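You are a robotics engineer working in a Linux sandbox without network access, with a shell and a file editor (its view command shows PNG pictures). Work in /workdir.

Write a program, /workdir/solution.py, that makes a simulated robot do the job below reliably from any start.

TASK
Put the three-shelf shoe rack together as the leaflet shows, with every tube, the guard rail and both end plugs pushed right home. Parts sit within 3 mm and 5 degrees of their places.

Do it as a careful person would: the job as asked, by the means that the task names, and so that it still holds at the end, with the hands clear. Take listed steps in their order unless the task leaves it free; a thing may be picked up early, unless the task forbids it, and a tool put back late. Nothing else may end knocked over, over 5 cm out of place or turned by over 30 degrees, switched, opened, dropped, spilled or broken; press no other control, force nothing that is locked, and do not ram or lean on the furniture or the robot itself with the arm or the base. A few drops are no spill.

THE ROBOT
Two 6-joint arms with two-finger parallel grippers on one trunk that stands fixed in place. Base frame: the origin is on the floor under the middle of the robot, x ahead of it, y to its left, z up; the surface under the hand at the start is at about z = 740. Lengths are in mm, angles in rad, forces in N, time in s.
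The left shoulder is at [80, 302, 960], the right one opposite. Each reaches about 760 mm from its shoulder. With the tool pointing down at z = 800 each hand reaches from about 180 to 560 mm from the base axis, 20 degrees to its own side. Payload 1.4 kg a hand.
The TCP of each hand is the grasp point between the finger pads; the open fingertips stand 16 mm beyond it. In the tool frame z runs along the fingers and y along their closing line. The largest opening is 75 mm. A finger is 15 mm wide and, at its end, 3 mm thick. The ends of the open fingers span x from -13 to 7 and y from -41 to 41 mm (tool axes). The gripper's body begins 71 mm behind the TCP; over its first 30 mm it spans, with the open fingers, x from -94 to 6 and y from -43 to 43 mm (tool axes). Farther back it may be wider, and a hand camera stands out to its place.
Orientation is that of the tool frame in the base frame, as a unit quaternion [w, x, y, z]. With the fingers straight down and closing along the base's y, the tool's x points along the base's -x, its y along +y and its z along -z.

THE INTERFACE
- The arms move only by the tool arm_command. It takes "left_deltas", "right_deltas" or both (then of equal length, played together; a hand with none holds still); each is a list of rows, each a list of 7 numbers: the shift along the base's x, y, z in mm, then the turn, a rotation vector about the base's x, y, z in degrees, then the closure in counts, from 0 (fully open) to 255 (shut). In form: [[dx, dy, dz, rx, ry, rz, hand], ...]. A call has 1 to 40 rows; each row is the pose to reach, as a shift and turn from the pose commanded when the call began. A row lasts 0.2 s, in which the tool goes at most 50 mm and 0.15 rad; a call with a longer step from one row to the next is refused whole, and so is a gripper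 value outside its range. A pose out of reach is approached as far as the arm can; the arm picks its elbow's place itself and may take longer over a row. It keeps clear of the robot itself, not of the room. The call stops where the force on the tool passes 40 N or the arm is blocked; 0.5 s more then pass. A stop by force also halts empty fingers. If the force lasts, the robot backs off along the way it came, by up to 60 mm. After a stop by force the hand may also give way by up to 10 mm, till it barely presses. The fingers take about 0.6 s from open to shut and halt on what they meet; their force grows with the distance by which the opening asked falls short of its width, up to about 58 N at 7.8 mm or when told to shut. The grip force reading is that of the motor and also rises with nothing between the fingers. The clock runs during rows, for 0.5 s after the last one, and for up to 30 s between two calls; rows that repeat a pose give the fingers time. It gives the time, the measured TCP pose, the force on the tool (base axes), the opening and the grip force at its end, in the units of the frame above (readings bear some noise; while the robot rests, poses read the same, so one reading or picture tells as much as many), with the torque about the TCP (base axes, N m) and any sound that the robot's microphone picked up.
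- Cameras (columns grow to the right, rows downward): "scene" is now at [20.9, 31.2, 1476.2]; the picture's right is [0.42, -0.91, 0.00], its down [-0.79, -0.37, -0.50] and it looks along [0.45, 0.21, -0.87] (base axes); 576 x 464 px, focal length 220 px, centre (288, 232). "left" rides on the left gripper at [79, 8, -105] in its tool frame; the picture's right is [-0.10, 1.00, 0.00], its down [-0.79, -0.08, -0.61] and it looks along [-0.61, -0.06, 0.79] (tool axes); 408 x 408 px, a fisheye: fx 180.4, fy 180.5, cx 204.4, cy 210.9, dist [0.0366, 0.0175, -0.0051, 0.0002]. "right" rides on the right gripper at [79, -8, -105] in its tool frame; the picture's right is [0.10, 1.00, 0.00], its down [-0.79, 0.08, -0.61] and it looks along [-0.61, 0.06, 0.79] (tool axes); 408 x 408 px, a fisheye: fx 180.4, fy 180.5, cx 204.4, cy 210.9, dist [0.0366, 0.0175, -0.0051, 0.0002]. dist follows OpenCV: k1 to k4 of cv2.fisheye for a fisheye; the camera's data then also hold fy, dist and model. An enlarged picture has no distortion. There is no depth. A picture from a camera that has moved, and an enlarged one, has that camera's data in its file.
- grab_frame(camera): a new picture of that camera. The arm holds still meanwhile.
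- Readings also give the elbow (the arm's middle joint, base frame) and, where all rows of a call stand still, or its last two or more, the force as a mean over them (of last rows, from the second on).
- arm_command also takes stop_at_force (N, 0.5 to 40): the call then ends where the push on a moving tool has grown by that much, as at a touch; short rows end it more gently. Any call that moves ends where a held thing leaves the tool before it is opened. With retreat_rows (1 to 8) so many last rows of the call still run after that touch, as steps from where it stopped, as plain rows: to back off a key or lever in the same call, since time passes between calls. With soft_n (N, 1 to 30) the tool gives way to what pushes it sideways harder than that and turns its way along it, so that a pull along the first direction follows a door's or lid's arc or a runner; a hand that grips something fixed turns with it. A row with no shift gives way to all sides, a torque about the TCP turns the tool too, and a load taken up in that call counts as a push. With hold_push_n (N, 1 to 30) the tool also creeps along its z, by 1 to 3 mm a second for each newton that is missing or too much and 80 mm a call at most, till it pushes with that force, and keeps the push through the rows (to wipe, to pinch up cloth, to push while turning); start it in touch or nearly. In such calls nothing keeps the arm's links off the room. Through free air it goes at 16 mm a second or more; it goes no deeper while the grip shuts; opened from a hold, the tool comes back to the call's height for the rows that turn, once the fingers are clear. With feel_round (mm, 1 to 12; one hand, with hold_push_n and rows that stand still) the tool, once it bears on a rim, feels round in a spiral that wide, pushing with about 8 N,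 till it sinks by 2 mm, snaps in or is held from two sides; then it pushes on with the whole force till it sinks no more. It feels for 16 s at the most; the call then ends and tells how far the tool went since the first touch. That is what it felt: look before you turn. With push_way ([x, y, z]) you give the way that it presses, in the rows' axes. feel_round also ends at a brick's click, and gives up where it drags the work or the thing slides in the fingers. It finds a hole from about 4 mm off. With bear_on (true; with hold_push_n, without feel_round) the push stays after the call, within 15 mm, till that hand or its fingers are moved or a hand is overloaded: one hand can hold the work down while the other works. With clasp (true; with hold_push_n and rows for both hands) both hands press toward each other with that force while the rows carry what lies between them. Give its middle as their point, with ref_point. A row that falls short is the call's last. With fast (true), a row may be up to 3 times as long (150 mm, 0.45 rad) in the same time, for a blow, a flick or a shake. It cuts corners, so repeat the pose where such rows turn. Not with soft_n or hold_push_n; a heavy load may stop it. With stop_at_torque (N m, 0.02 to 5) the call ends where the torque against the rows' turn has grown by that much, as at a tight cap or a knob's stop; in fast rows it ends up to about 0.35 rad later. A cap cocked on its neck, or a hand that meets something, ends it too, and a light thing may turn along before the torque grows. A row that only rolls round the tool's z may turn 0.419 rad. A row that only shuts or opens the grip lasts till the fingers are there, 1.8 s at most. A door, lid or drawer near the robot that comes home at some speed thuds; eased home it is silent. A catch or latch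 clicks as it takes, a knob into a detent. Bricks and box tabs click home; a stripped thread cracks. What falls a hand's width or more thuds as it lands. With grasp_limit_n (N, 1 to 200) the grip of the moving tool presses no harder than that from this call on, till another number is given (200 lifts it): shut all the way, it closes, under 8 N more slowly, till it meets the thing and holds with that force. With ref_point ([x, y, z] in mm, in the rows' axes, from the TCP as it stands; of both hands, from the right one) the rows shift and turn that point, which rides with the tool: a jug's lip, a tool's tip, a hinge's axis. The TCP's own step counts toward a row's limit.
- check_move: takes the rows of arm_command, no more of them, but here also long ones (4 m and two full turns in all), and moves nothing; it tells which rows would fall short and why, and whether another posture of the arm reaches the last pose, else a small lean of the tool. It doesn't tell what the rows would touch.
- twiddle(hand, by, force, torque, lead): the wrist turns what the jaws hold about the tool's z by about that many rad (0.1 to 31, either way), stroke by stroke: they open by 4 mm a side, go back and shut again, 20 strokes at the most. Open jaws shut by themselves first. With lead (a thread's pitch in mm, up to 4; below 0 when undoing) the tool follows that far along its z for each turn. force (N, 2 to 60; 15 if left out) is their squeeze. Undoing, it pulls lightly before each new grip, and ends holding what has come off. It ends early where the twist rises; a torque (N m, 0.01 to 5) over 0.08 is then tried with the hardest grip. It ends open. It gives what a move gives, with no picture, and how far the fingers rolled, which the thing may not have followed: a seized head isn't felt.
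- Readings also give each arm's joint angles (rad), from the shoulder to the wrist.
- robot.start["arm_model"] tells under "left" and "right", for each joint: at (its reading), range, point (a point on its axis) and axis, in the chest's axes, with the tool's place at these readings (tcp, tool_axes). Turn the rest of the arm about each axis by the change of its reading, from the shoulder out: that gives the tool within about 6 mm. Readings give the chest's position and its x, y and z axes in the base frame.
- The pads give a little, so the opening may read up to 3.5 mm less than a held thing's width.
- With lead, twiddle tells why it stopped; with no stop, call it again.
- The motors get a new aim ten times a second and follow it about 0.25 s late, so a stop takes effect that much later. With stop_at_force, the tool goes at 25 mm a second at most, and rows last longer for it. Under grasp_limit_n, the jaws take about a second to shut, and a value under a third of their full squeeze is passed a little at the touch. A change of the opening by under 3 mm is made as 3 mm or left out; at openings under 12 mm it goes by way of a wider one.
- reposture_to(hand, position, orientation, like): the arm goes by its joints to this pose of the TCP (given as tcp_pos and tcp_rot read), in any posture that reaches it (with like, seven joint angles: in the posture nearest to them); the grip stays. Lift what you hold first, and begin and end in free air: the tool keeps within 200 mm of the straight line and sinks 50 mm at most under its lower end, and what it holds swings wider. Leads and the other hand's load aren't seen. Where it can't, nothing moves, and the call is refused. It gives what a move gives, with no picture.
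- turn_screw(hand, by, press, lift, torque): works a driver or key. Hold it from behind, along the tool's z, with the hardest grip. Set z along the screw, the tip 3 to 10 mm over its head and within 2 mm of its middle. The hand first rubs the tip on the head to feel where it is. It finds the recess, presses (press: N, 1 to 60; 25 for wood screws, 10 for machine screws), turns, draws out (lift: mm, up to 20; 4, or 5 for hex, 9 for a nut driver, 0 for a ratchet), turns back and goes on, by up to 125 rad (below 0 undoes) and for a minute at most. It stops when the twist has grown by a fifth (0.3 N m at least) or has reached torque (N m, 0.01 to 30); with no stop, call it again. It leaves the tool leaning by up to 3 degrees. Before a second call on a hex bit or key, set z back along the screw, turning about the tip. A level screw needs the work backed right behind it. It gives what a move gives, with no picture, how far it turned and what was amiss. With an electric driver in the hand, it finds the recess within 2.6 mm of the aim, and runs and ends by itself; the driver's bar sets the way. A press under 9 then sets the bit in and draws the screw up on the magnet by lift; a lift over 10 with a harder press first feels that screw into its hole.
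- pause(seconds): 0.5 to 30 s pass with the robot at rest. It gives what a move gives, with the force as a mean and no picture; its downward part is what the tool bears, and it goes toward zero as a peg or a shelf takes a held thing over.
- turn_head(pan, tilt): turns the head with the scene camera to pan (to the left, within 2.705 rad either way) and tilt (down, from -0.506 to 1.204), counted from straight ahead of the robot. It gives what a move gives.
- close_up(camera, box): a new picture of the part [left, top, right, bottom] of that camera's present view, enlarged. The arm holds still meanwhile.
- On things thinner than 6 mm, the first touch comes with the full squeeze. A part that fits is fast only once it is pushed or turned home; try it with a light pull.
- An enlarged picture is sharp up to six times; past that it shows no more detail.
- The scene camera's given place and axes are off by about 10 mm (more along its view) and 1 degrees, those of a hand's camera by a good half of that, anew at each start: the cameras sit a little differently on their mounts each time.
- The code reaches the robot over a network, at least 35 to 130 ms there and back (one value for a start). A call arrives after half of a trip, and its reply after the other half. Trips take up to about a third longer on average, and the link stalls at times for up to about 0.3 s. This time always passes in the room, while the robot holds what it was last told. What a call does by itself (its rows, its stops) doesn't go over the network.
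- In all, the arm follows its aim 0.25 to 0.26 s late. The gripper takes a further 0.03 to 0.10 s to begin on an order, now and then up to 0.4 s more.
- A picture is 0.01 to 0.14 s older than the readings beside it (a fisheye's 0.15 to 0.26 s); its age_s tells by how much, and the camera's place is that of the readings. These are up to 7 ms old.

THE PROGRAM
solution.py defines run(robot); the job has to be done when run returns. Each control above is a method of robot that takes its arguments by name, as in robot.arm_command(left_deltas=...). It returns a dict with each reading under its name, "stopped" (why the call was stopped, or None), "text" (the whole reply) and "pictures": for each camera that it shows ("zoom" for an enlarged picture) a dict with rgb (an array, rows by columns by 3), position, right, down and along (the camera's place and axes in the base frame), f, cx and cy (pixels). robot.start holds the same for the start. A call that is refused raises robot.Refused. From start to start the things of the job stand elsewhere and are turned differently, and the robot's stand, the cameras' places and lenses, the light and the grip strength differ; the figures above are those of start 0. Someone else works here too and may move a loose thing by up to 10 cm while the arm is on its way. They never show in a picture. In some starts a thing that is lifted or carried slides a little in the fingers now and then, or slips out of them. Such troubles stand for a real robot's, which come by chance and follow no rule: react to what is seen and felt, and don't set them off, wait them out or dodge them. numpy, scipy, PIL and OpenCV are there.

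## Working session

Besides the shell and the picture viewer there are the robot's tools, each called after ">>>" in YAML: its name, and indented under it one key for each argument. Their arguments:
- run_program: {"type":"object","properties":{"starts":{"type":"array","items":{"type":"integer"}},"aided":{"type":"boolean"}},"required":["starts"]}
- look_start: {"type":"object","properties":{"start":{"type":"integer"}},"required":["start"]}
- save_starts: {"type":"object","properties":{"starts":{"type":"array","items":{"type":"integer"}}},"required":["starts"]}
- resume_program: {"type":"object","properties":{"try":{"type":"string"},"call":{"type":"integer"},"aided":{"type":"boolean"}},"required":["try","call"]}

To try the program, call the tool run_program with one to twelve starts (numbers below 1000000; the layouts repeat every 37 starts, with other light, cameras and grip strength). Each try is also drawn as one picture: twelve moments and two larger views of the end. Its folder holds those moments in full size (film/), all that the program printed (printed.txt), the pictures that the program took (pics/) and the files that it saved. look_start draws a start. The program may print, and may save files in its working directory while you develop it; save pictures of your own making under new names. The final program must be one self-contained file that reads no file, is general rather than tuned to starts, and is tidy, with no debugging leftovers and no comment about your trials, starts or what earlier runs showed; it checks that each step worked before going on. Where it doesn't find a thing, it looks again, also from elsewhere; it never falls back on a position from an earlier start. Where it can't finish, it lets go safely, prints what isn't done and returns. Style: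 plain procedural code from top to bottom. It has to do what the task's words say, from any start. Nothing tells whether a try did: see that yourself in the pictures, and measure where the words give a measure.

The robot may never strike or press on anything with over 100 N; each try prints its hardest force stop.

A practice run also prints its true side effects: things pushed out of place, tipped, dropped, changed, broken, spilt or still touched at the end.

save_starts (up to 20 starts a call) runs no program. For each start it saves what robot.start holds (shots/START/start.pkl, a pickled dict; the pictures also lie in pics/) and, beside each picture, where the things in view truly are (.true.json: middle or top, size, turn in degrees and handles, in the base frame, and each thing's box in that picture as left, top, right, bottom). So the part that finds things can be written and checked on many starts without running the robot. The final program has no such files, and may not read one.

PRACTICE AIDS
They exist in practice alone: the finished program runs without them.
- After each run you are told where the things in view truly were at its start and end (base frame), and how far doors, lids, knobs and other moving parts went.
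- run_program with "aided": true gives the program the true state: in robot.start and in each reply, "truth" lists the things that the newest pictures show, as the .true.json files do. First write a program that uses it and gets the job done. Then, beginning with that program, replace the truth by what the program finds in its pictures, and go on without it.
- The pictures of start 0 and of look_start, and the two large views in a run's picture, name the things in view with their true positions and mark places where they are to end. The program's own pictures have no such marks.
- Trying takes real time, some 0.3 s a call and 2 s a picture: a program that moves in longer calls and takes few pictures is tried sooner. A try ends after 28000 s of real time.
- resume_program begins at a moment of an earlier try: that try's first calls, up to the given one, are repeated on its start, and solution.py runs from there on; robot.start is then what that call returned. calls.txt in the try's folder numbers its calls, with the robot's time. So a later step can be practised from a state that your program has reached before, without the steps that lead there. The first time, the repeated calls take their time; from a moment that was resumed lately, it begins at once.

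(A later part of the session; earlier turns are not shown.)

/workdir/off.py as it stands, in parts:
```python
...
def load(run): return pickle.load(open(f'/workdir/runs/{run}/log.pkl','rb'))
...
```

```bash
cd /workdir; cat src/see.py; cat src/shelves.py; cat src/steps.py
```

```text
# ---------------------------------------------------------------- cameras

def camera_pose(picture):
    axes = np.c_[picture['right'], picture['down'], picture['along']]
    return rigid(Rotation.from_matrix(axes).as_matrix(), picture['position'])


def eye(name):
    """Camera-from-table transform, as well as it is known now."""
    return inv(S['scene'] if name == 'scene' else camera_of(name))


def pixels(picture, v):
    """Where points in the camera's frame show in a picture."""
    v = np.asarray(v, float)
    if picture.get('model') == 'fisheye':
        r = np.hypot(v[..., 0], v[..., 1]) + 1e-9
        angle = np.arctan2(r, v[..., 2])
        scale = angle * np.polyval([*picture['dist'][::-1], 1], np.minimum(angle, 1.6) ** 2) / r
    else:
        scale = 1 / np.maximum(v[..., 2], 1e-3)
    return np.stack([picture['f'] * scale * v[..., 0] + picture['cx'],
                     picture.get('fy', picture['f']) * scale * v[..., 1] + picture['cy']], -1)


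def rays(picture, u):
    x = (u[..., 0] - picture['cx']) / picture['f']
    y = (u[..., 1] - picture['cy']) / picture.get('fy', picture['f'])
    r = np.hypot(x, y) + 1e-9
    if picture.get('model') == 'fisheye':
        t = np.linspace(0, 1.6, 400)
        angle = np.interp(r, t * np.polyval([*picture['dist'][::-1], 1], t ** 2), t)
    else:
        angle = np.arctan(r)
    return np.stack([x / r * np.sin(angle), y / r * np.sin(angle), np.cos(angle)], -1)


def on_plane(picture, T, u):
    """Where pixels meet the xy plane of T (camera-from-plane), in T's coordinates."""
    X = inv(T)
    d = rays(picture, u) @ X[:3, :3].T
    t = -X[2, 3] / np.where(np.abs(d[..., 2]) < 1e-9, 1e-9, d[..., 2])
    return X[:3, 3] + d * np.where(t > 0, t, 1e6)[..., None]


def sample(picture, v):
    """Colours at a 2-D array of points in the camera's frame, and which are in view."""
    u = np.clip(pixels(picture, v) - 0.5, -1e4, 1e4).astype(np.float32)
    height, width = picture['rgb'].shape[:2]
    inside = (u[..., 0] > 1) & (u[..., 0] < width - 2) & (u[..., 1] > 1) & (u[..., 1] < height - 2)
    colours = cv2.remap(picture['rgb'].astype(np.float32), u[..., 0], u[..., 1], cv2.INTER_CUBIC,
                        borderMode=cv2.BORDER_REPLICATE)
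    return colours.clip(0, 255), inside


def grid(x0, x1, y0, y1, spacing, z=0.0):
    x, y = np.meshgrid(np.arange(x0, x1 + 1e-6, spacing), np.arange(y0, y1 + 1e-6, spacing))
    return np.stack([x, y, np.full_like(x, z)], -1)


def whole_view(name):
    return call('grab_frame', camera=name)['pictures'][name]


def close_view(name, points, margin=8.0):
    """Enlarged picture round some points of the table frame, or None if they are out of view."""
    lens = S['lenses'][name]
    height, width = lens['rgb'].shape[:2]
    v = put(eye(name), np.reshape(points, (-1, 3)))
    v = v[v[:, 2] > 0.5 * np.linalg.norm(v, axis=1)]
    u = pixels(lens, v)
    u = u[(u > 0).all(1) & (u < [width, height]).all(1)]
    if not len(u):
        return None
    pad = margin * lens['f'] / v[:, 2].min()
    middle, half = (u.min(0) + u.max(0)) / 2, np.maximum(np.ptp(u, axis=0) / 2 + pad, 14)
    low, high = np.maximum(middle - half, 0), np.minimum(middle + half, [width, height])
    picture = call('close_up', camera=name, box=[int(round(b)) for b in (*low, *high)])['pictures']['zoom']
    picture['eye'] = name
    return picture


def peak(score):
    """Sub-pixel place of the best score, and that score; -1 if it lies on the border."""
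    j, i = np.unravel_index(np.argmax(score), score.shape)
    if not (0 < j < score.shape[0] - 1 and 0 < i < score.shape[1] - 1):
        return np.array([i, j], float), -1.0
    w = score[j - 1:j + 2, i - 1:i + 2].astype(float)
    slope = np.array([w[1, 2] - w[1, 0], w[2, 1] - w[0, 1]]) / 2
    mixed = (w[2, 2] + w[0, 0] - w[0, 2] - w[2, 0]) / 4
    bend = np.array([[w[1, 2] + w[1, 0] - 2 * w[1, 1], mixed], [mixed, w[2, 1] + w[0, 1] - 2 * w[1, 1]]])
    return np.array([i, j]) + np.clip(-np.linalg.solve(bend - 1e-9 * np.eye(2), slope), -1, 1), score[j, i]


def ring_scores(picture, T, centre, reach, radius, wall, spacing, outer=0.6):
    """How well a rim round a dark bore fits at every place near `centre` in the xy plane of T."""
    k = int(round(reach / spacing))
    n = k + int((radius + wall) / spacing) + 2
    colours, inside = sample(picture, put(T, grid(-n, n, -n, n, 1) * spacing + centre))
    light = np.log(colours.mean(2) + 15)

    def at(r, angle):
        M = np.float32([[1, 0, n - k + r * np.cos(angle) / spacing], [0, 1, n - k + r * np.sin(angle) / spacing]])
        return cv2.warpAffine(light, M, (2 * k + 1, 2 * k + 1), flags=cv2.INTER_LINEAR | cv2.WARP_INVERSE_MAP)
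    score = 0
    for angle in np.arange(24) * np.pi / 12:
        rim = at(radius, angle)
        score = score + np.tanh((rim - at(radius - wall, angle)) / 0.25)
        score = score + outer * np.tanh((rim - at(radius + wall, angle)) / 0.25)
    return score / 24 / (1 + outer) * inside[n - k:n + k + 1, n - k:n + k + 1]


def find_ring(picture, T, centre, reach, radius=6.8, wall=1.9, outer=0.6):
    centre = np.array(centre, float)
    for reach, spacing in ((reach, 0.5), (1.5, 0.25)):
        u, score = peak(ring_scores(picture, T, centre, reach, radius, wall, spacing, outer))
        centre[:2] += (u - round(reach / spacing)) * spacing
        if score < 0:
            break
    return centre, score


# ---------------------------------------------------------------- prints

def learn_print(pictures, T, half_x, half_y, spacing=0.6):
    """Flat copy of a printed face (table-from-face T), from pictures that show it."""
    total, weight = 0, 1e-6
    for picture in pictures:
        colours, inside = sample(picture, put(eye(picture['eye']) @ T, grid(-half_x, half_x, -half_y, half_y, spacing)))
        share = np.minimum(cv2.distanceTransform(inside.astype(np.uint8), cv2.DIST_L2, 3), 40)[..., None]
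        total, weight = total + colours * share, weight + share
    return dict(rgb=(total / weight).astype(np.float32), half=np.array([half_x, half_y]), spacing=spacing)


def detail(image, size):
    image = np.sqrt(image.astype(np.float32).clip(0))
    return cv2.GaussianBlur(image, (0, 0), 0.8) - cv2.GaussianBlur(image, (0, 0), size)


def match_print(picture, T, copy, reach, half=11, shrink=1):
    """Points of a print (camera-from-face T) and the pixels where they are truly seen."""
    height, width = np.array(picture['rgb'].shape[:2]) // shrink
    image = cv2.resize(picture['rgb'][:height * shrink, :width * shrink], (width, height), interpolation=cv2.INTER_AREA)
    fine = (grid(0, 2 * width - 1, 0, 2 * height - 1, 1)[..., :2] + 0.5) * shrink / 2
    place = on_plane(picture, T, fine)[..., :2]
    inside = (np.abs(place) < copy['half']).all(2)
    nothing = np.zeros((0, 3)), np.zeros((0, 2))
    if inside.sum() < 2000:
        return nothing
    place = ((place + copy['half']) / copy['spacing']).clip(-1e4, 1e4).astype(np.float32)
    footprint = np.median(np.minimum(*[np.linalg.norm(np.gradient(place, axis=a), axis=2)[inside] for a in (0, 1)]))
    source = cv2.GaussianBlur(copy['rgb'], (0, 0), max(0.3, 0.5 * footprint))
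    model = cv2.remap(source, place[..., 0], place[..., 1], cv2.INTER_LINEAR, borderMode=cv2.BORDER_REPLICATE)
    model = detail(cv2.resize(model, (width, height), interpolation=cv2.INTER_AREA), 0.6 * half)
    image = cv2.copyMakeBorder(detail(image, 0.6 * half), reach, reach, reach, reach, cv2.BORDER_CONSTANT)
    usable = cv2.erode(inside[::2, ::2].astype(np.uint8), np.ones((2 * half + 1,) * 2, np.uint8), borderValue=0)
    stride = max(2 * half // 3, int(np.sqrt(usable.sum() / 120)))
    expected, seen = [], []
    for j, i in np.argwhere(usable[::stride, ::stride]) * stride:
        patch = model[j - half:j + half + 1, i - half:i + half + 1]
        weak, strong = np.linalg.eigvalsh(np.cov(np.diff(patch, axis=1)[1:].ravel(), np.diff(patch, axis=0)[:, 1:].ravel()))
        if weak < max(0.004, 0.06 * strong):
            continue
        window = image[j - half:j + half + 1 + 2 * reach, i - half:i + half + 1 + 2 * reach]
        u, score = peak(cv2.matchTemplate(window, patch, cv2.TM_CCOEFF_NORMED))
        if score > 0.62:
            expected.append([i, j])
            seen.append(u - reach + [i, j])
    if not seen:
        return nothing
    return on_plane(picture, T, (np.array(expected) + 0.5) * shrink), (np.array(seen) + 0.5) * shrink


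def agreeing(picture, T, points, seen, within):
    """The matches that are displaced alike, so that stray ones are left out."""
    if len(points) < 4:
        return points[:0], seen[:0]
    moved = seen - pixels(picture, put(T, points))
    apart = np.linalg.norm(seen[:, None] - seen, axis=2)
    alike = np.linalg.norm(moved[:, None] - moved, axis=2) < within + 0.07 * apart
    keep = alike[alike.sum(1).argmax()]
    return points[keep], seen[keep]


def fit(misses, prior, tolerance):
    """Small pose change that brings the misses (pixels) to zero, its information, and the misses left."""
    weight = np.linalg.cholesky(np.linalg.inv(prior)).T
    x = np.zeros(6)
    scales = np.array([0.1, 0.1, 0.1, 3e-4, 3e-4, 3e-4])
    for wide in (8, 4, 2, 1, 1, 1):
        r = misses(x)
        J = np.array([misses(x + d) - r for d in np.diag(scales)]).T / scales
        w = 1 / (tolerance ** 2 + (r / wide) ** 2)
        information = J.T @ (J * w[:, None])
        x = x - np.linalg.solve(information + weight.T @ weight, J.T @ (w * r) + weight.T @ weight @ x)
    return x, information, misses(x)


def spread(mm, degrees):
    return np.diag(np.r_[np.broadcast_to(mm, 3), np.radians(np.broadcast_to(degrees, 3))] ** 2)


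def face_points(T, copy):
    return put(T, grid(-copy['half'][0], copy['half'][0], -copy['half'][1], copy['half'][1], 15).reshape(-1, 3))


def track_print(pictures, T, copy, prior, rough=False):
    """Pose of a printed face near T, and the number of patches that bear it out."""
    count = 0
    for reach, shrink, tolerance in ((14, 3, 2.0), (6, 2, 1.0), (3, 1, 0.35))[0 if rough else 1:]:
        found = []
        for picture in pictures:
            C = eye(picture['eye'])
            points, seen = match_print(picture, C @ T, copy, reach, 11 if shrink == 1 else 8, shrink)
            found.append((picture, C, *agreeing(picture, C @ T, points, seen, 2.5 * shrink)))
        if sum(len(f[2]) for f in found) < 6:
            count = 0
            continue
        x, _, left = fit(lambda x: np.concatenate([(pixels(p, put(C @ T @ nudge(x), points)) - seen).ravel()
                                                   for p, C, points, seen in found]), prior, tolerance)
        T = T @ nudge(x)
        count = int((np.linalg.norm(left.reshape(-1, 2), axis=1) < 2 * tolerance).sum())
    return T, count


def locate_hand(hand, faces, rough=False):
    """Find the hand's camera against shelf prints at known places and teach that to the arm."""
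    copy, C = S['print'], eye(hand)
    H = camera_slopes(hand)
    prior = 4 * H @ S[hand]['cov'] @ H.T + spread(1.0, 0.15)
    start = C

    def improve(pairs, reach, shrink, tolerance):
        found = []
        for picture, T in pairs:
            points, seen = match_print(picture, C @ T, copy, reach, 11 if reach < 5 else 8, shrink)
            points, seen = agreeing(picture, C @ T, points, seen, 2.5 * shrink)
            found.append((picture, put(T, points), seen))
        if sum(len(f[1]) for f in found) < 8:
            return C, None, 0
        x, information, left = fit(lambda x: np.concatenate([(pixels(p, put(inv(nudge(x)) @ start, points)) - seen).ravel()
                                                             for p, points, seen in found]), prior, tolerance)
        good = int((np.linalg.norm(left.reshape(-1, 2), axis=1) < 2 * tolerance).sum())
        return inv(nudge(x)) @ start, information, good

    if rough:
        picture = whole_view(hand)
        for reach, tolerance in ((24, 2.0), (6, 0.7)):
            C, _, good = improve([(picture, T) for T in faces], reach, 1, tolerance)
    pairs = []
    for T in faces:
        points = face_points(T, copy)
        v = put(C, points)
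        points = points[v[:, 2] > 0.58 * np.linalg.norm(v, axis=1)]
        if len(points) > 40 and len(pairs) < 2:
            pairs.append((close_view(hand, points, 0), T))
    pairs = [pair for pair in pairs if pair[0] is not None]
    C, _, good = improve(pairs, 7, 2, 1.0)
    C, information, good = improve(pairs, 3, 1, 0.35)
    note('locate', hand, len(pairs), good, twist(start @ inv(C)) * [1, 1, 1, 57.3, 57.3, 57.3])  # DEV
    if good < 15:
        return False
    learn_arm(hand, inv(C), np.linalg.inv(information * 12 / good + np.linalg.inv(spread(30, 5))) + spread(0.1, 0.015))
    return True


# ---------------------------------------------------------------- the shelves
# A shelf's frame lies in the plane of its socket rims, with x along its length.

RIM_Z = 778.0
HALF_LENGTH, HALF_WIDTH = 211.4, 114.1
SOCKETS = np.array([[a * HALF_LENGTH, b * HALF_WIDTH, 0.0] for a in (-1, 1) for b in (-1, 1)])
PRINT_FACE = shift(z=-5.1)
PRINT_HALF = (180.0, 95.0)


def table_map(picture, z, spacing):
    """The table as seen from above at height z; rows run along y, columns along x."""
    points = grid(60, 1000, -450, 1050, spacing, z)
    return sample(picture, put(eye('scene'), points))[0], points


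def clear_shelf_guess(picture):
    """Rough pose of the shelf whose blue print shows best as a whole."""
    colours, points = table_map(picture, RIM_Z - 5, 3.0)
    r, g, b = np.moveaxis(colours + 5, 2, 0)
    printed = ((b > 1.45 * r) | (r > 1.9 * g) | (g > 2.2 * b)) & (colours.max(2) > 50)
    printed = cv2.morphologyEx(printed.astype(np.uint8), cv2.MORPH_CLOSE, np.ones((9, 9), np.uint8))
    guesses = []
    for outline in cv2.findContours(printed, cv2.RETR_EXTERNAL, cv2.CHAIN_APPROX_SIMPLE)[0]:
        (i, j), sides, angle = cv2.minAreaRect(outline)
        yaw = np.radians(angle + 90 * (sides[1] > sides[0]))
        miss = np.abs(3.0 * np.sort(sides) - [206, 370]).sum()
        guesses.append((miss, flat(*(points[0, 0, :2] + 3.0 * np.array([i, j])), RIM_Z, (yaw + np.pi / 2) % np.pi - np.pi / 2)))
    return [T for miss, T in sorted(guesses, key=lambda guess: guess[0]) if miss < 70]


def shelf_by_sockets(T):
    """Exact pose of a shelf from its four socket rims, and the pictures used."""
    C, found, pictures = eye('scene'), [], []
    for end in (SOCKETS[:2], SOCKETS[2:]):
        picture = close_view('scene', put(T, np.r_[end, end * [-0.1, 1, 1]]), 25)
        pictures.append(picture)
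        for socket in end:
            centre, score = find_ring(picture, C @ T, socket, 24)
            if score < 0.68:
                return None, pictures
            found.append((picture, socket, pixels(picture, put(C @ T, centre))))
    x, _, left = fit(lambda x: np.concatenate([pixels(p, put(C @ T @ nudge(x), socket)) - seen for p, socket, seen in found]),
                     spread(30, 3), 0.3)
    return (T @ nudge(x) if np.abs(left).max() < 1.0 else None), pictures


def search_print(picture, z, near=None, reach=160.0):
    """Rough poses of flat shelves at rim height z, best first, from a scene picture."""
    spacing = 4.0
    colours, points = table_map(picture, z - 5, spacing / 2)
    image = detail(cv2.resize(colours, None, fx=0.5, fy=0.5, interpolation=cv2.INTER_AREA), 8)
    copy = S['print']
    small = cv2.GaussianBlur(copy['rgb'], (0, 0), 3)
    found = []
    for yaw in np.radians(np.arange(0, 360, 5)):
        if near is not None and np.cos(yaw - yaw_of(near)) < 0.6:
            continue
        local = put(inv(flat(0, 0, 0, yaw)), grid(-204, 204, -204, 204, spacing))[..., :2]
        mask = (np.abs(local) < copy['half'] - 4).all(2).astype(np.float32)
        u = ((local + copy['half']) / copy['spacing']).astype(np.float32)
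        model = detail(cv2.remap(small, u[..., 0], u[..., 1], cv2.INTER_LINEAR, borderMode=cv2.BORDER_REFLECT), 8) * mask[..., None]
        energy = cv2.matchTemplate((image ** 2).sum(2), mask, cv2.TM_CCORR).clip(0)
        size = (model ** 2).sum()
        score = cv2.matchTemplate(image, model, cv2.TM_CCORR) / np.sqrt(size * (energy + 0.1 * size))
        for _ in range(3):
            j, i = np.unravel_index(score.argmax(), score.shape)
            centre = points[0, 0, :2] + 205 + spacing * np.array([i, j])
            if near is None or np.linalg.norm(centre - near[:2, 3]) < reach:
                found.append((score[j, i], flat(*centre, z, yaw)))
            score[max(j - 40, 0):j + 40, max(i - 40, 0):i + 40] = -1
    best = []
    for score, T in sorted(found, key=lambda f: -f[0]):
        if score > 0.3 and all(np.linalg.norm(T[:2, 3] - B[:2, 3]) > 200 for B in best):
            note('search', round(score, 2), T[:2, 3], np.degrees(yaw_of(T)))  # DEV
            best.append(T)
    return best


def see_shelf(T, prior, rough=False):
    """Pose of a shelf near T from the scene camera, or None."""
    picture = close_view('scene', face_points(T @ PRINT_FACE, S['print']), 20 if rough else 5)
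    if picture is None:
        return None
    face, count = track_print([picture], T @ PRINT_FACE, S['print'], prior, rough)
    note('see_shelf', count, twist(face @ inv(PRINT_FACE)) * [1, 1, 1, 57.3, 57.3, 57.3])  # DEV
    return face @ inv(PRINT_FACE) if count >= 14 else None


def levelled(T):
    return flat(*T[:2, 3], T[2, 3], yaw_of(T))


def survey_shelves():
    """Learn the print from a shelf in clear view, find all three, and level the table frame on them."""
    picture = whole_view('scene')
    for guess in clear_shelf_guess(picture):
        first, pictures = shelf_by_sockets(guess)
        if first is not None:
            break
    else:
        return None
    S['print'] = learn_print(pictures, first @ PRINT_FACE, *PRINT_HALF)
    shelves = [see_shelf(T, spread(25, 3), True) for T in search_print(picture, first[2, 3])[:3]]
    if len(shelves) < 3 or any(T is None for T in shelves):
        return None
    corners = np.vstack([put(T, SOCKETS * 0.7) for T in shelves])
    normal = np.linalg.svd(corners - corners.mean(0))[2][2]
    level = about(S['scene'][:3, 3], np.cross(normal * np.sign(normal[2]), UP))
    level = shift(z=RIM_Z - put(level, corners)[:, 2].mean()) @ level
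    S['scene'] = level @ S['scene']
    note('level', put(level, corners)[:, 2] - RIM_Z)  # DEV
    return sorted((see_shelf_on(levelled(level @ T), RIM_Z) for T in shelves), key=lambda T: T[1, 3])


def see_shelf_on(T, z, rough=False):
    """Pose of a shelf that is known to lie level with its rims at height z."""
    return see_shelf(flat(*T[:2, 3], z, yaw_of(T)), spread([20, 20, 0.01], [0.001, 0.001, 4]), rough)


# ---------------------------------------------------------------- getting ready

def radial(hand, heading, radius, z, pitch, yaw=0.0, roll=0.0):
    """Tool pose given round the arm's foot."""
    a = np.radians(heading)
    p = np.r_[S[hand]['point'][0][:2] + radius * np.array([np.cos(a), np.sin(a)]), z]
    return tool(p, heading + yaw, pitch, roll)


def park(hand):
    swing(hand, radial(hand, 75 if hand == 'left' else -25, 270, 1060, 55))


def get_ready(robot):
    S['robot'] = robot
    S['lenses'] = robot.start['pictures']
    for hand in ('left', 'right'):
        start_arm(hand)
    for hand in ('right', 'left'):
        park(hand)
    call('turn_head', pan=0.42, tilt=0.9)
    S['scene'] = camera_pose(whole_view('scene'))
    S['shelves'] = survey_shelves()
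    right, middle, left = [T @ PRINT_FACE for T in S['shelves']]
    note('shelves', [np.r_[T[:2, 3], np.degrees(yaw_of(T))] for T in S['shelves']])  # DEV
    ahead = middle[0, 3] - 595
    for k, (heading, radius, z, pitch, yaw, roll, faces) in enumerate([
            (50, 380, 1030, 70, 0, 0, [left, middle]), (35, 520, 1020, 45, 25, -25, [left, middle]),
            (20, 400, 1050, 70, -40, 25, [middle, left]), (0, 520, 1010, 35, 0, 0, [middle, left]),
            (-10, 330, 1030, 60, 35, 30, [middle, left]), (-25, 520, 1000, 50, -30, -30, [right, middle]),
            (-45, 380, 1020, 72, 25, 0, [right, middle]), (-10, 400, 1060, 45, 0, -45, [middle, right])]):
        swing('left', radial('left', heading, radius + 0.4 * ahead, z, pitch, yaw, roll))
        locate_hand('left', faces, rough=k < 4)
    park('left')
    for k, (heading, radius, z, pitch, yaw, roll, faces) in enumerate([
            (25, 380, 1030, 70, 0, 0, [right, middle]), (35, 520, 1030, 45, 25, -25, [middle, right]),
            (45, 400, 1040, 70, -40, 25, [right, middle]), (15, 450, 1010, 45, 40, 30, [right, middle]),
            (30, 300, 1000, 50, 0, -35, [right, middle])]):
        swing('right', radial('right', heading, radius + 0.4 * ahead, z, pitch, yaw, roll))
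        locate_hand('right', faces, rough=k < 4)
    park('right')
    for hand in ('left', 'right'):  # DEV
        x, sd = S[hand]['x'], np.sqrt(np.diag(S[hand]['cov']))  # DEV
        note(hand, 'off', np.degrees(x[OFFSET]), 'mount', x[MOUNT][:3], sd[MOUNT][:3], np.degrees(x[MOUNT][3:]), np.degrees(sd[MOUNT][3:]), 'foot', x[FOOT][:3], np.degrees(x[FOOT][3:]))  # DEV
```

```bash
cd /workdir; cat src/dev.py; cat build.py; cat o2.py; cat mont.py
```

```text
# ---------------------------------------------------------------- DEV
import pickle, time, traceback, copy as _copy
np.set_printoptions(precision=2, suppress=True, linewidth=200)
DEV = dict(n=0, log=[], t=0.0, trace=[], truth={})
PLAIN = ('t', '_tcp_pos', '_tcp_rot', '_contact_force', '_torque', '_finger_gap', '_grip_force', '_joint angles', '_elbow', 'chest position', 'chest axes', 'head pan, tilt', 'truth')
def note(*a):
    DEV['trace'].append(f"[{DEV['n']} {DEV['t']:.0f}s] " + ' '.join(f'{v:.2f}' if isinstance(v, (float, np.floating)) else str(v) for v in a))
def record(name, arguments, reply):
    DEV['n'] += 1; DEV['t'] = reply.get('t', DEV['t']); DEV['reply'] = reply
    e = dict(n=DEV['n'], name=name, args={k: v for k, v in arguments.items() if 'deltas' not in k})
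    if reply.get('pictures'):
        p = list(reply['pictures'].values())[0]
        e['pic'] = {k: v for k, v in p.items() if k != 'rgb'}; e['pic']['eye'] = arguments.get('camera')
        try: e['C'] = eye(arguments['camera']); e['tool'] = {h: where(h) for h in ('left', 'right')}
        except Exception: pass
    if reply.get('truth'):
        e['truth'] = reply['truth']; DEV['truth'] = reply['truth']
    if 'left_tcp_pos' in reply:
        e['rows'] = {k: v[-1] for k, v in arguments.items() if 'deltas' in k}; e['cmd0'] = {h: S[h]['command'] for h in ('left', 'right') if h in S}
        e['r'] = {k: v for k, v in reply.items() if k not in ('pictures', 'text', 'truth')}
        ex = [l for l in reply['text'].split('\n') if l.split(':')[0].replace('left', '').replace('right', '') not in PLAIN and 'joints allow' not in l and 'mean force' not in l and 'stops so far' not in l]
        if ex or reply['stopped']: note('  !', name, reply['stopped'], ex)
    DEV['log'].append(e)
def state(tag, h='left'):
    r = DEV['reply']
    note(tag, h, where(h)[:3, 3], 'lag', chain(h, S[h]['q'])[0][:3, 3] - S[h]['command'][:3, 3], 'F', np.array(r.get(h + '_mean force', S[h]['force'])), 'T', r.get(h + '_torque'), 'gap', S[h]['gap'], 'pitch', np.degrees(np.arcsin(-where(h)[2, 2])))
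def truth(name, near=None):
    T = DEV['truth']; T = T['things'] if isinstance(T, dict) else T
    T = [t for t in T if name in t['name']]
    if near is not None: T = sorted(T, key=lambda t: np.linalg.norm(np.subtract(t['centre'][:len(near)], near)))[:1]
    return T
def tr(name, near):
    for t in truth(name, near): note('   TRUE', t['name'], t['centre'], 'yaw', t['yaw'], 'tilt', t['tilt'], t['foot_top_z'])
def dump(tag='state'):
    pickle.dump(({k: v for k, v in S.items() if k != 'robot'}, DEV['n']), open(tag + '.pkl', 'wb'))
def restore(robot, path):
    s, n = pickle.load(open(path, 'rb')); S.update(s); S['robot'] = robot; DEV['n'] = n
    for h in ('left', 'right'): S[h]['lengths'] = arm_lengths(S[h])
    if 'pictures' not in robot.start or 'arm_model' not in robot.start or len(robot.start['pictures']) < 3:
        robot.start['pictures'] = S['lenses']
def finish():
    open('trace.txt', 'w').write('\n'.join(DEV['trace']) + '\n'); pickle.dump(DEV['log'], open('log.pkl', 'wb'))
    try: dump('end')
    except Exception: pass
def run(robot):
    DEV['truth'] = robot.start.get('truth') or {}
    try: main(robot)
    except Exception:
        note(traceback.format_exc()); print(traceback.format_exc()[-600:])
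    finally: finish()
def true_frame():
    """table-from-true, from the three shelves"""
    A = np.array([T[:2, 3] for T in S['shelves']]); B = np.array([truth('shelf', a)[0]['centre'][:2] for a in A])
    a, b = (A - A.mean(0)) @ [1, 1j], (B - B.mean(0)) @ [1, 1j]
    R = turn([0, 0, np.angle((a * b.conj()).sum())])
    S['true'] = rigid(R, np.r_[A.mean(0), 0] - R @ np.r_[B.mean(0), 0])
    note('true frame', twist(S['true']), put(S['true'], np.c_[B, B[:, 0] * 0])[:, :2] - A)
def true_at(name, near):
    near = put(inv(S['true']), np.r_[near, 0][:3])[:len(near)]
    t = truth(name, near)[0]
    return put(S['true'], t['centre']), t
def trt(name, near):
    p, t = true_at(name, near); note('   TRUE', t['name'], p, 'yaw', t['yaw'] + np.degrees(yaw_of(S['true'])), 'tilt', t['tilt'], t['foot_top_z'])
def knobs():
    return eval(open('/workdir/tmp/knobs.txt').read())
import sys,os
parts=['core','see','shelves','parts','steps']
txt=''.join(open(f'/workdir/src/{p}.py').read() for p in parts if os.path.exists(f'/workdir/src/{p}.py'))
txt=txt.replace('def run(robot)','def job(robot)')+open('/workdir/src/dev.py').read()
txt+=open(sys.argv[1]).read() if len(sys.argv)>1 else '\ndef main(robot): job(robot)\n'
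open('/workdir/solution.py','w').write(txt)
compile(txt,'solution.py','exec')
# offline access to the program's functions
import sys,os,pickle
src=''.join(open(f'/workdir/src/{p}.py').read() for p in ['core','see','shelves','parts','steps'] if os.path.exists(f'/workdir/src/{p}.py'))
exec(src.replace('def run(robot)','def job(robot)')); exec(open('/workdir/src/dev.py').read())
from PIL import Image
def load_state(p):
    S.update(pickle.load(open('/workdir/runs/'+p,'rb'))[0])
    for h in ('left','right'): S[h]['lengths']=arm_lengths(S[h])
def tile(ims,cols,out='/workdir/tmp/a.png'):
    h=max(i.shape[0] for i in ims);w=max(i.shape[1] for i in ims)
    M=np.zeros((h*((len(ims)+cols-1)//cols),w*cols,3),np.uint8)
    for k,i in enumerate(ims):
        if i.ndim==2: i=np.dstack([i]*3)
        M[k//cols*h:k//cols*h+i.shape[0],k%cols*w:k%cols*w+i.shape[1]]=np.clip(i,0,255)
    Image.fromarray(M).save(out)
import sys
from PIL import Image, ImageDraw
def mont(out,files,cols=2,scale=1.0):
    ims=[Image.open(f).convert('RGB') for f in files]
    ims=[i.resize((int(i.width*scale),int(i.height*scale)),Image.LANCZOS) for i in ims]
    w=max(i.width for i in ims);h=max(i.height for i in ims)
    rows=(len(ims)+cols-1)//cols
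    M=Image.new('RGB',(w*cols,h*rows))
    d=ImageDraw.Draw(M)
    for k,i in enumerate(ims):
        M.paste(i,((k%cols)*w,(k//cols)*h)); d.text(((k%cols)*w+3,(k//cols)*h+3),files[k].split('/')[-1],fill=(0,255,0))
    M.save(out)
if __name__=='__main__':
    mont(sys.argv[1],sys.argv[4:],int(sys.argv[2]),float(sys.argv[3]))
```

View /workdir/start0/pics/000_scene.png

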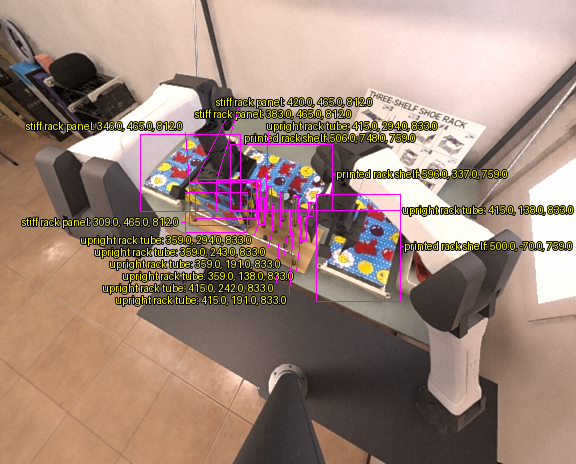

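```bash
cd /workdir; ls runs/020_start1/pics runs/021_start1/pics runs/010_start1/pics runs/011_start1/pics | head -150; cat e10.py; cat e11.py; ls shots/1/pics; python3 -c "
import json;print(json.dumps(json.load(open('shots/1/pics/000_scene.true.json')))[:2500])"
```

```text
runs/010_start1/pics:
071_scene.json
071_scene.png
075_left.json
075_left.png
076_zoom.json
076_zoom.png
082_left.json
082_left.png
083_zoom.json
083_zoom.png
084_zoom.json
084_zoom.png
085_zoom.json
085_zoom.png
089_left.json
089_left.png
090_zoom.json
090_zoom.png
093_left.json
093_left.png
094_zoom.json
094_zoom.png
095_zoom.json
095_zoom.png
097_left.json
097_left.png
098_scene.json
098_scene.png
100_left.json
100_left.png
101_zoom.json
101_zoom.png

runs/011_start1/pics:
103_zoom.json
103_zoom.png
109_left.json
109_left.png
111_zoom.json
111_zoom.png
112_zoom.json
112_zoom.png
113_zoom.json
113_zoom.png
114_zoom.json
114_zoom.png
116_zoom.json
116_zoom.png
117_zoom.json
117_zoom.png
118_right.json
118_right.png
119_zoom.json
119_zoom.png
120_zoom.json
120_zoom.png
131_zoom.json
131_zoom.png
132_zoom.json
132_zoom.png
133_scene.json
133_scene.png

runs/020_start1/pics:
071_scene.json
071_scene.png
072_zoom.json
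072_zoom.png
073_zoom.json
073_zoom.png
074_zoom.json
074_zoom.png
075_zoom.json
075_zoom.png
076_zoom.json
076_zoom.png
080_scene.json
080_scene.png
081_zoom.json
081_zoom.png
083_right.json
083_right.png
084_zoom.json
084_zoom.png

runs/021_start1/pics:
086_zoom.json
086_zoom.png
089_right.json
089_right.png
090_zoom.json
090_zoom.png
095_right.json
095_right.png
096_zoom.json
096_zoom.png
101_zoom.json
101_zoom.png
102_zoom.json
102_zoom.png
108_left.json
108_left.png
110_left.json
110_left.png
113_left.json
113_left.png
114_scene.json
114_scene.png
116_scene.json
116_scene.png
118_scene.json
118_scene.png
120_scene.json
120_scene.png
121_left.json
121_left.png
122_zoom.json
122_zoom.png
def main(robot):
    restore(robot, '/workdir/runs/020_start1/side.pkl')
    R, M, L = S['shelves']; faces = [M @ PRINT_FACE, L @ PRINT_FACE]
    t = lambda *P: put(S['true'], np.array(P, float))
    h = 'left'
    line(h, tool([600, 150, 950], -15, 30)); whole_view('right'); close_view('right', put(where(h), [[0, 0, 20], [90, 0, -120], [-90, 0, -240], [0, 0, -280]]), 30)
    line(h, tool([520, 300, 1050], 0, 45)); park(h)
    line('right', tool([520, 90, 930], 70, 40)); whole_view('right'); close_view('right', t([420, 343, 751], [420, 587, 751], [420, 587, 873], [420, 343, 873]), 10)
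    park('right')
    # grip the front panel by its right sleeve
    fingers(h, 30)
    p = t([309, 351, 861])[0]; G = tool(p, 55, 40)
    swing(h, shift(z=130) @ G); locate_hand(h, faces[::-1]); line(h, shift(z=40) @ G); settle(h, shift(z=40) @ G); whole_view(h)
    line(h, G, 6); note(settle(h, G)); whole_view(h); trt('panel', p); note(fingers(h, 0)); whole_view(h); whole_view('scene'); trt('panel', p)
    G = where(h)
    for z in (10, 40, 150):
        line(h, shift(z=z) @ G, 8); state('up'); whole_view('scene'); trt('panel', p + [0, 114, z - 49])
    whole_view(h); close_view('scene', t([309, 343, 751], [309, 587, 751], [309, 587, 873], [420, 343, 873], [420, 587, 873]), 10)
def main(robot):
    S['robot'] = robot; S['lenses'] = robot.start['pictures']
    for h in ('left', 'right'): start_arm(h)
    park('right'); rng = np.random.default_rng(0); out = []
    for h, poses in (('left', [(0, 330, 1050, 55), (10, 500, 1020, 40), (-10, 660, 1000, 20), (20, 600, 1180, 10)]), ('right', [(20, 450, 1000, 50)])):
        for P in poses:
            swing(h, radial(h, *P)); qc = posture(h, S[h]['command'])[0]
            for k in range(14):
                size = (0.06, 0.03, 0.012, 0.012, 0.006, 0.006, 0.006)[k % 7]
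                d = size * rng.choice([-1, 1], 6) * rng.uniform(0.5, 1, 6) if k % 7 < 4 else d
                q0 = S[h]['q']; a = qc; qc = qc + d
                poses_ = paced(lambda s: chain(h, a + s * d)[0], 15)
                play(h, poses_ + poses_[-1:]); out.append((h, P, q0, a, S[h]['q'], qc, own_weight(*chain(h, qc))))
        park(h)
    pickle.dump(out, open('fr.pkl', 'wb'))
000_left.json
000_left.png
000_left.true.json
000_right.json
000_right.png
000_right.true.json
000_scene.json
000_scene.png
000_scene.true.json
{"time_s": 0.0, "things": [{"name": "printed rack shelf", "centre": [595.0, 340.0, 759.0], "size": [440.0, 244.0, 38.0], "yaw": -90.0, "tilt": 0, "foot_top_z": [740.0, 778.0], "box": [206, 147, 315, 216]}, {"name": "printed rack shelf", "centre": [500.0, 750.0, 759.0], "size": [440.0, 244.0, 38.0], "yaw": 0.0, "tilt": 0, "foot_top_z": [740.0, 778.0], "box": [129, 140, 215, 226]}, {"name": "printed rack shelf", "centre": [500.0, -70.0, 759.0], "size": [440.0, 244.0, 38.0], "yaw": 0.0, "tilt": 0, "foot_top_z": [740.0, 778.0], "box": [307, 206, 390, 309]}, {"name": "upright rack tube", "centre": [359.0, 294.0, 833.0], "size": [10.0, 10.0, 165.0], "yaw": -90.0, "tilt": 2, "foot_top_z": [751.0, 916.0], "box": [239, 208, 248, 235]}, {"name": "upright rack tube", "centre": [359.0, 243.0, 833.0], "size": [10.0, 10.0, 165.0], "yaw": -90.0, "tilt": 2, "foot_top_z": [751.0, 916.0], "box": [255, 213, 262, 240]}, {"name": "upright rack tube", "centre": [359.0, 191.0, 833.0], "size": [10.0, 10.0, 165.0], "yaw": -90.0, "tilt": 2, "foot_top_z": [751.0, 916.0], "box": [272, 218, 276, 245]}, {"name": "upright rack tube", "centre": [359.0, 138.0, 833.0], "size": [10.0, 10.0, 165.0], "yaw": -90.0, "tilt": 2, "foot_top_z": [751.0, 916.0], "box": [288, 224, 293, 250]},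 {"name": "upright rack tube", "centre": [415.0, 294.0, 833.0], "size": [10.0, 10.0, 165.0], "yaw": -90.0, "tilt": 2, "foot_top_z": [751.0, 916.0], "box": [248, 194, 255, 222]}, {"name": "upright rack tube", "centre": [415.0, 242.0, 833.0], "size": [10.0, 10.0, 165.0], "yaw": -90.0, "tilt": 2, "foot_top_z": [751.0, 916.0], "box": [263, 199, 269, 226]}, {"name": "upright rack tube", "centre": [415.0, 191.0, 833.0], "size": [10.0, 10.0, 165.0], "yaw": -90.0, "tilt": 2, "foot_top_z": [751.0, 916.0], "box": [279, 204, 283, 231]}, {"name": "upright rack tube", "centre": [415.0, 138.0, 833.0], "size": [10.0, 10.0, 165.0], "yaw": -90.0, "tilt": 2, "foot_top_z": [751.0, 916.0], "box": [295, 209, 299, 223]}, {"name": "stiff rack panel", "centre": [309.0, 465.0, 812.0], "size": [244.0, 16.0, 122.0], "yaw": -90.0, "tilt": 0, "foot_top_z": [751.0, 873.0], "box": [156, 205, 229, 245]}, {"name": "stiff rack panel", "centre": [346.0, 465.0, 812.0], "size": [244.0, 16.0, 122.0], "yaw": -90.0, "tilt": 0, "foot_top_z": [751.0, 873.0], "box": [163, 195, 234, 237]}, {"name": "stiff rack panel", "centre": [383.0, 465.0, 812.0], "size": [244.0, 16.0, 122.0], "yaw": -90.0, "tilt": 0, "foot_top_z": [751.0, 873.0], "box": [168, 187, 239, 
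```

```bash
cd /workdir; python3 mont.py tmp/a.png 3 0.75 runs/020_start1/pics/0{71_scene,72_zoom,73_zoom,74_zoom,75_zoom,76_zoom}.png; python3 mont.py tmp/b.png 3 0.75 runs/020_start1/pics/0{80_scene,81_zoom,83_right,84_zoom}.png runs/021_start1/pics/{086_zoom,096_zoom}.png
```

```text
(no output)
```

View /workdir/tmp/a.png

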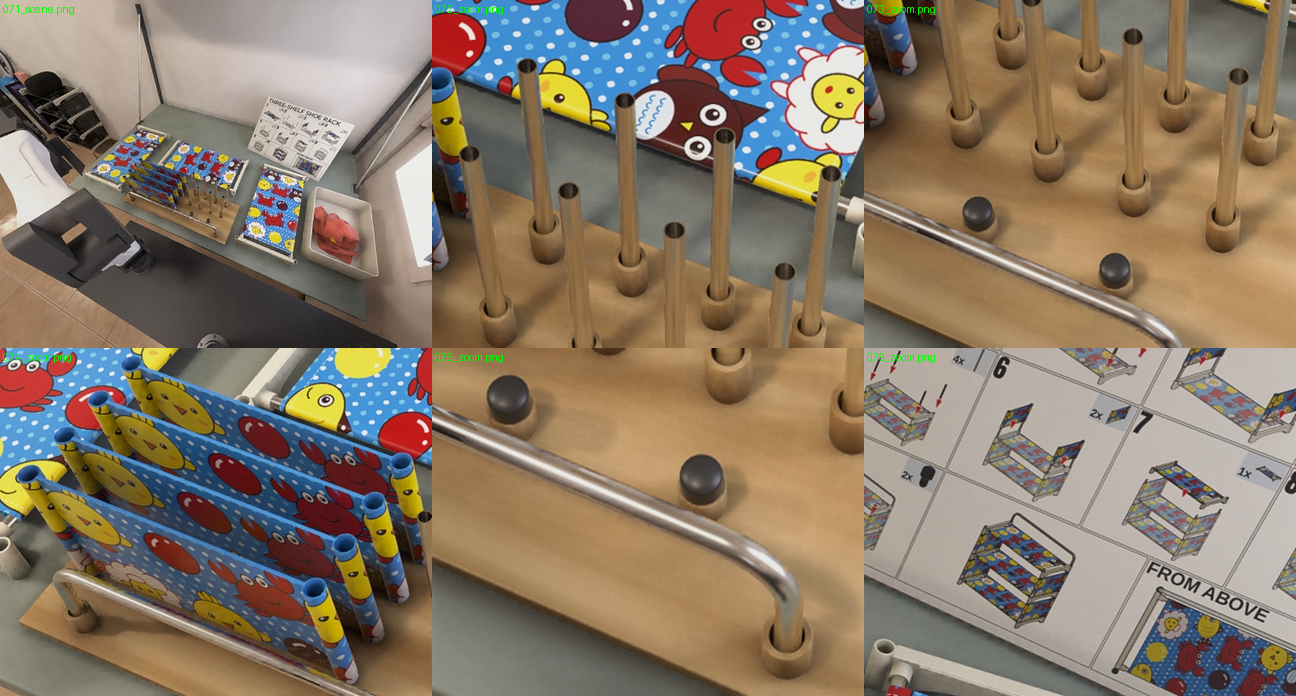

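View /workdir/tmp/b.png

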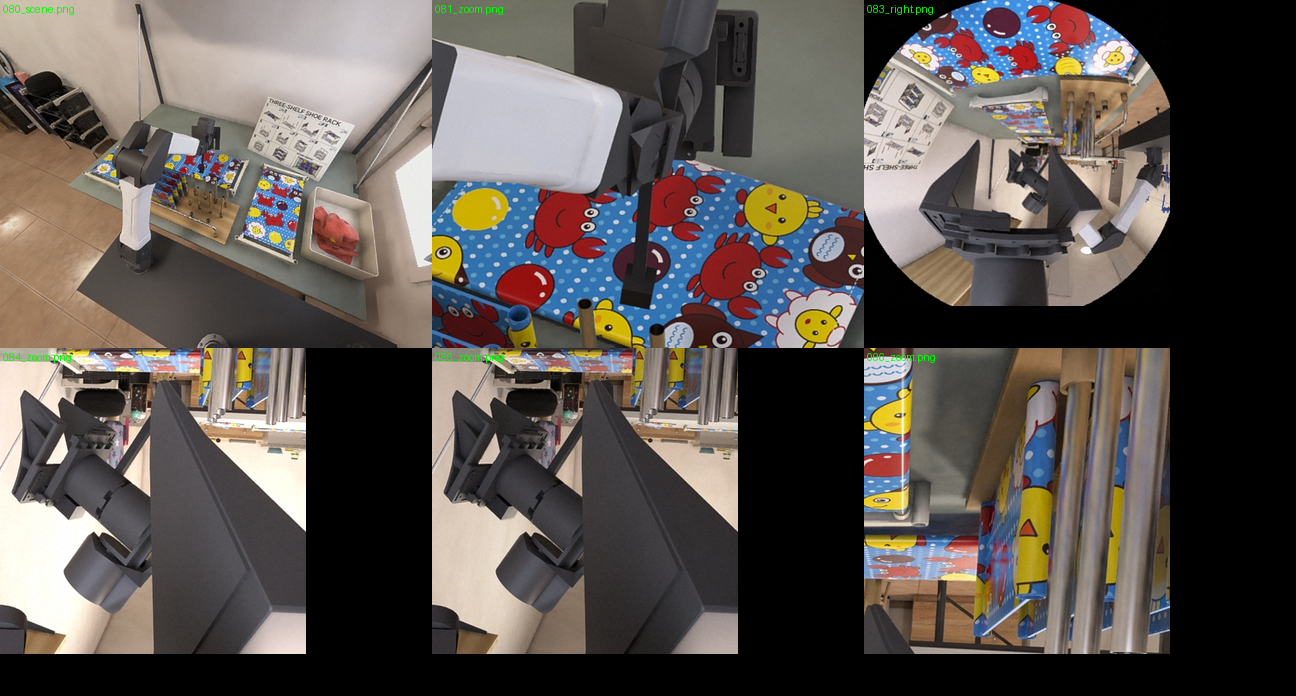

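```bash
cd /workdir; ls runs/017_start1/pics | grep png | tr '\n' ' '; python3 mont.py tmp/a.png 4 0.8 runs/010_start1/pics/0{82_left,83_zoom,84_zoom,89_left,90_zoom,93_left,94_zoom,95_zoom}.png runs/011_start1/pics/{109_left,111_zoom,112_zoom,113_zoom}.png; python3 -c "
import pickle,numpy as np
s=pickle.load(open('shots/1/start.pkl','rb'));print(np.degrees(s['arm_model']['left']['range']).round(), s['arm_model']['left']['point'])"
```

```text
071_scene.png 075_zoom.png 076_zoom.png 079_zoom.png 089_zoom.png 090_zoom.png 091_zoom.png 093_zoom.png 094_zoom.png 102_zoom.png 106_zoom.png 108_zoom.png 109_zoom.png 116_zoom.png 119_zoom.png 121_zoom.png 122_zoom.png 130_zoom.png 134_zoom.png 136_zoom.png 137_zoom.png 145_zoom.png 148_zoom.png 151_zoom.png 152_zoom.png 159_zoom.png 163_zoom.png 165_zoom.png 166_zoom.png 174_zoom.png 177_zoom.png 179_zoom.png 180_zoom.png 188_zoom.png 191_zoom.png 194_zoom.png 195_zoom.png 202_zoom.png 206_zoom.png 208_zoom.png 209_zoom.png 212_zoom.png 215_zoom.png 217_zoom.png 218_zoom.png 226_zoom.png 229_zoom.png 231_zoom.png 232_zoom.png 240_zoom.png 243_zoom.png 245_zoom.png 246_zoom.png 254_zoom.png 266_zoom.png 268_zoom.png 270_zoom.png 273_zoom.png 276_zoom.png [[-148.  173.]
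 [ -88.  118.]
 [   0.    0.]
 [   2.  175.]
 [ -88.   88.]
 [   2.  178.]
 [-118.  118.]] [[60.0, 300.0, -40.9], [79.5, 304.5, 0.0], [79.5, 304.5, 0.0], [96.1, 308.4, 263.4], [341.7, 365.6, 259.4], [380.1, 374.5, 185.3], [341.5, 365.7, 150.1]]
```

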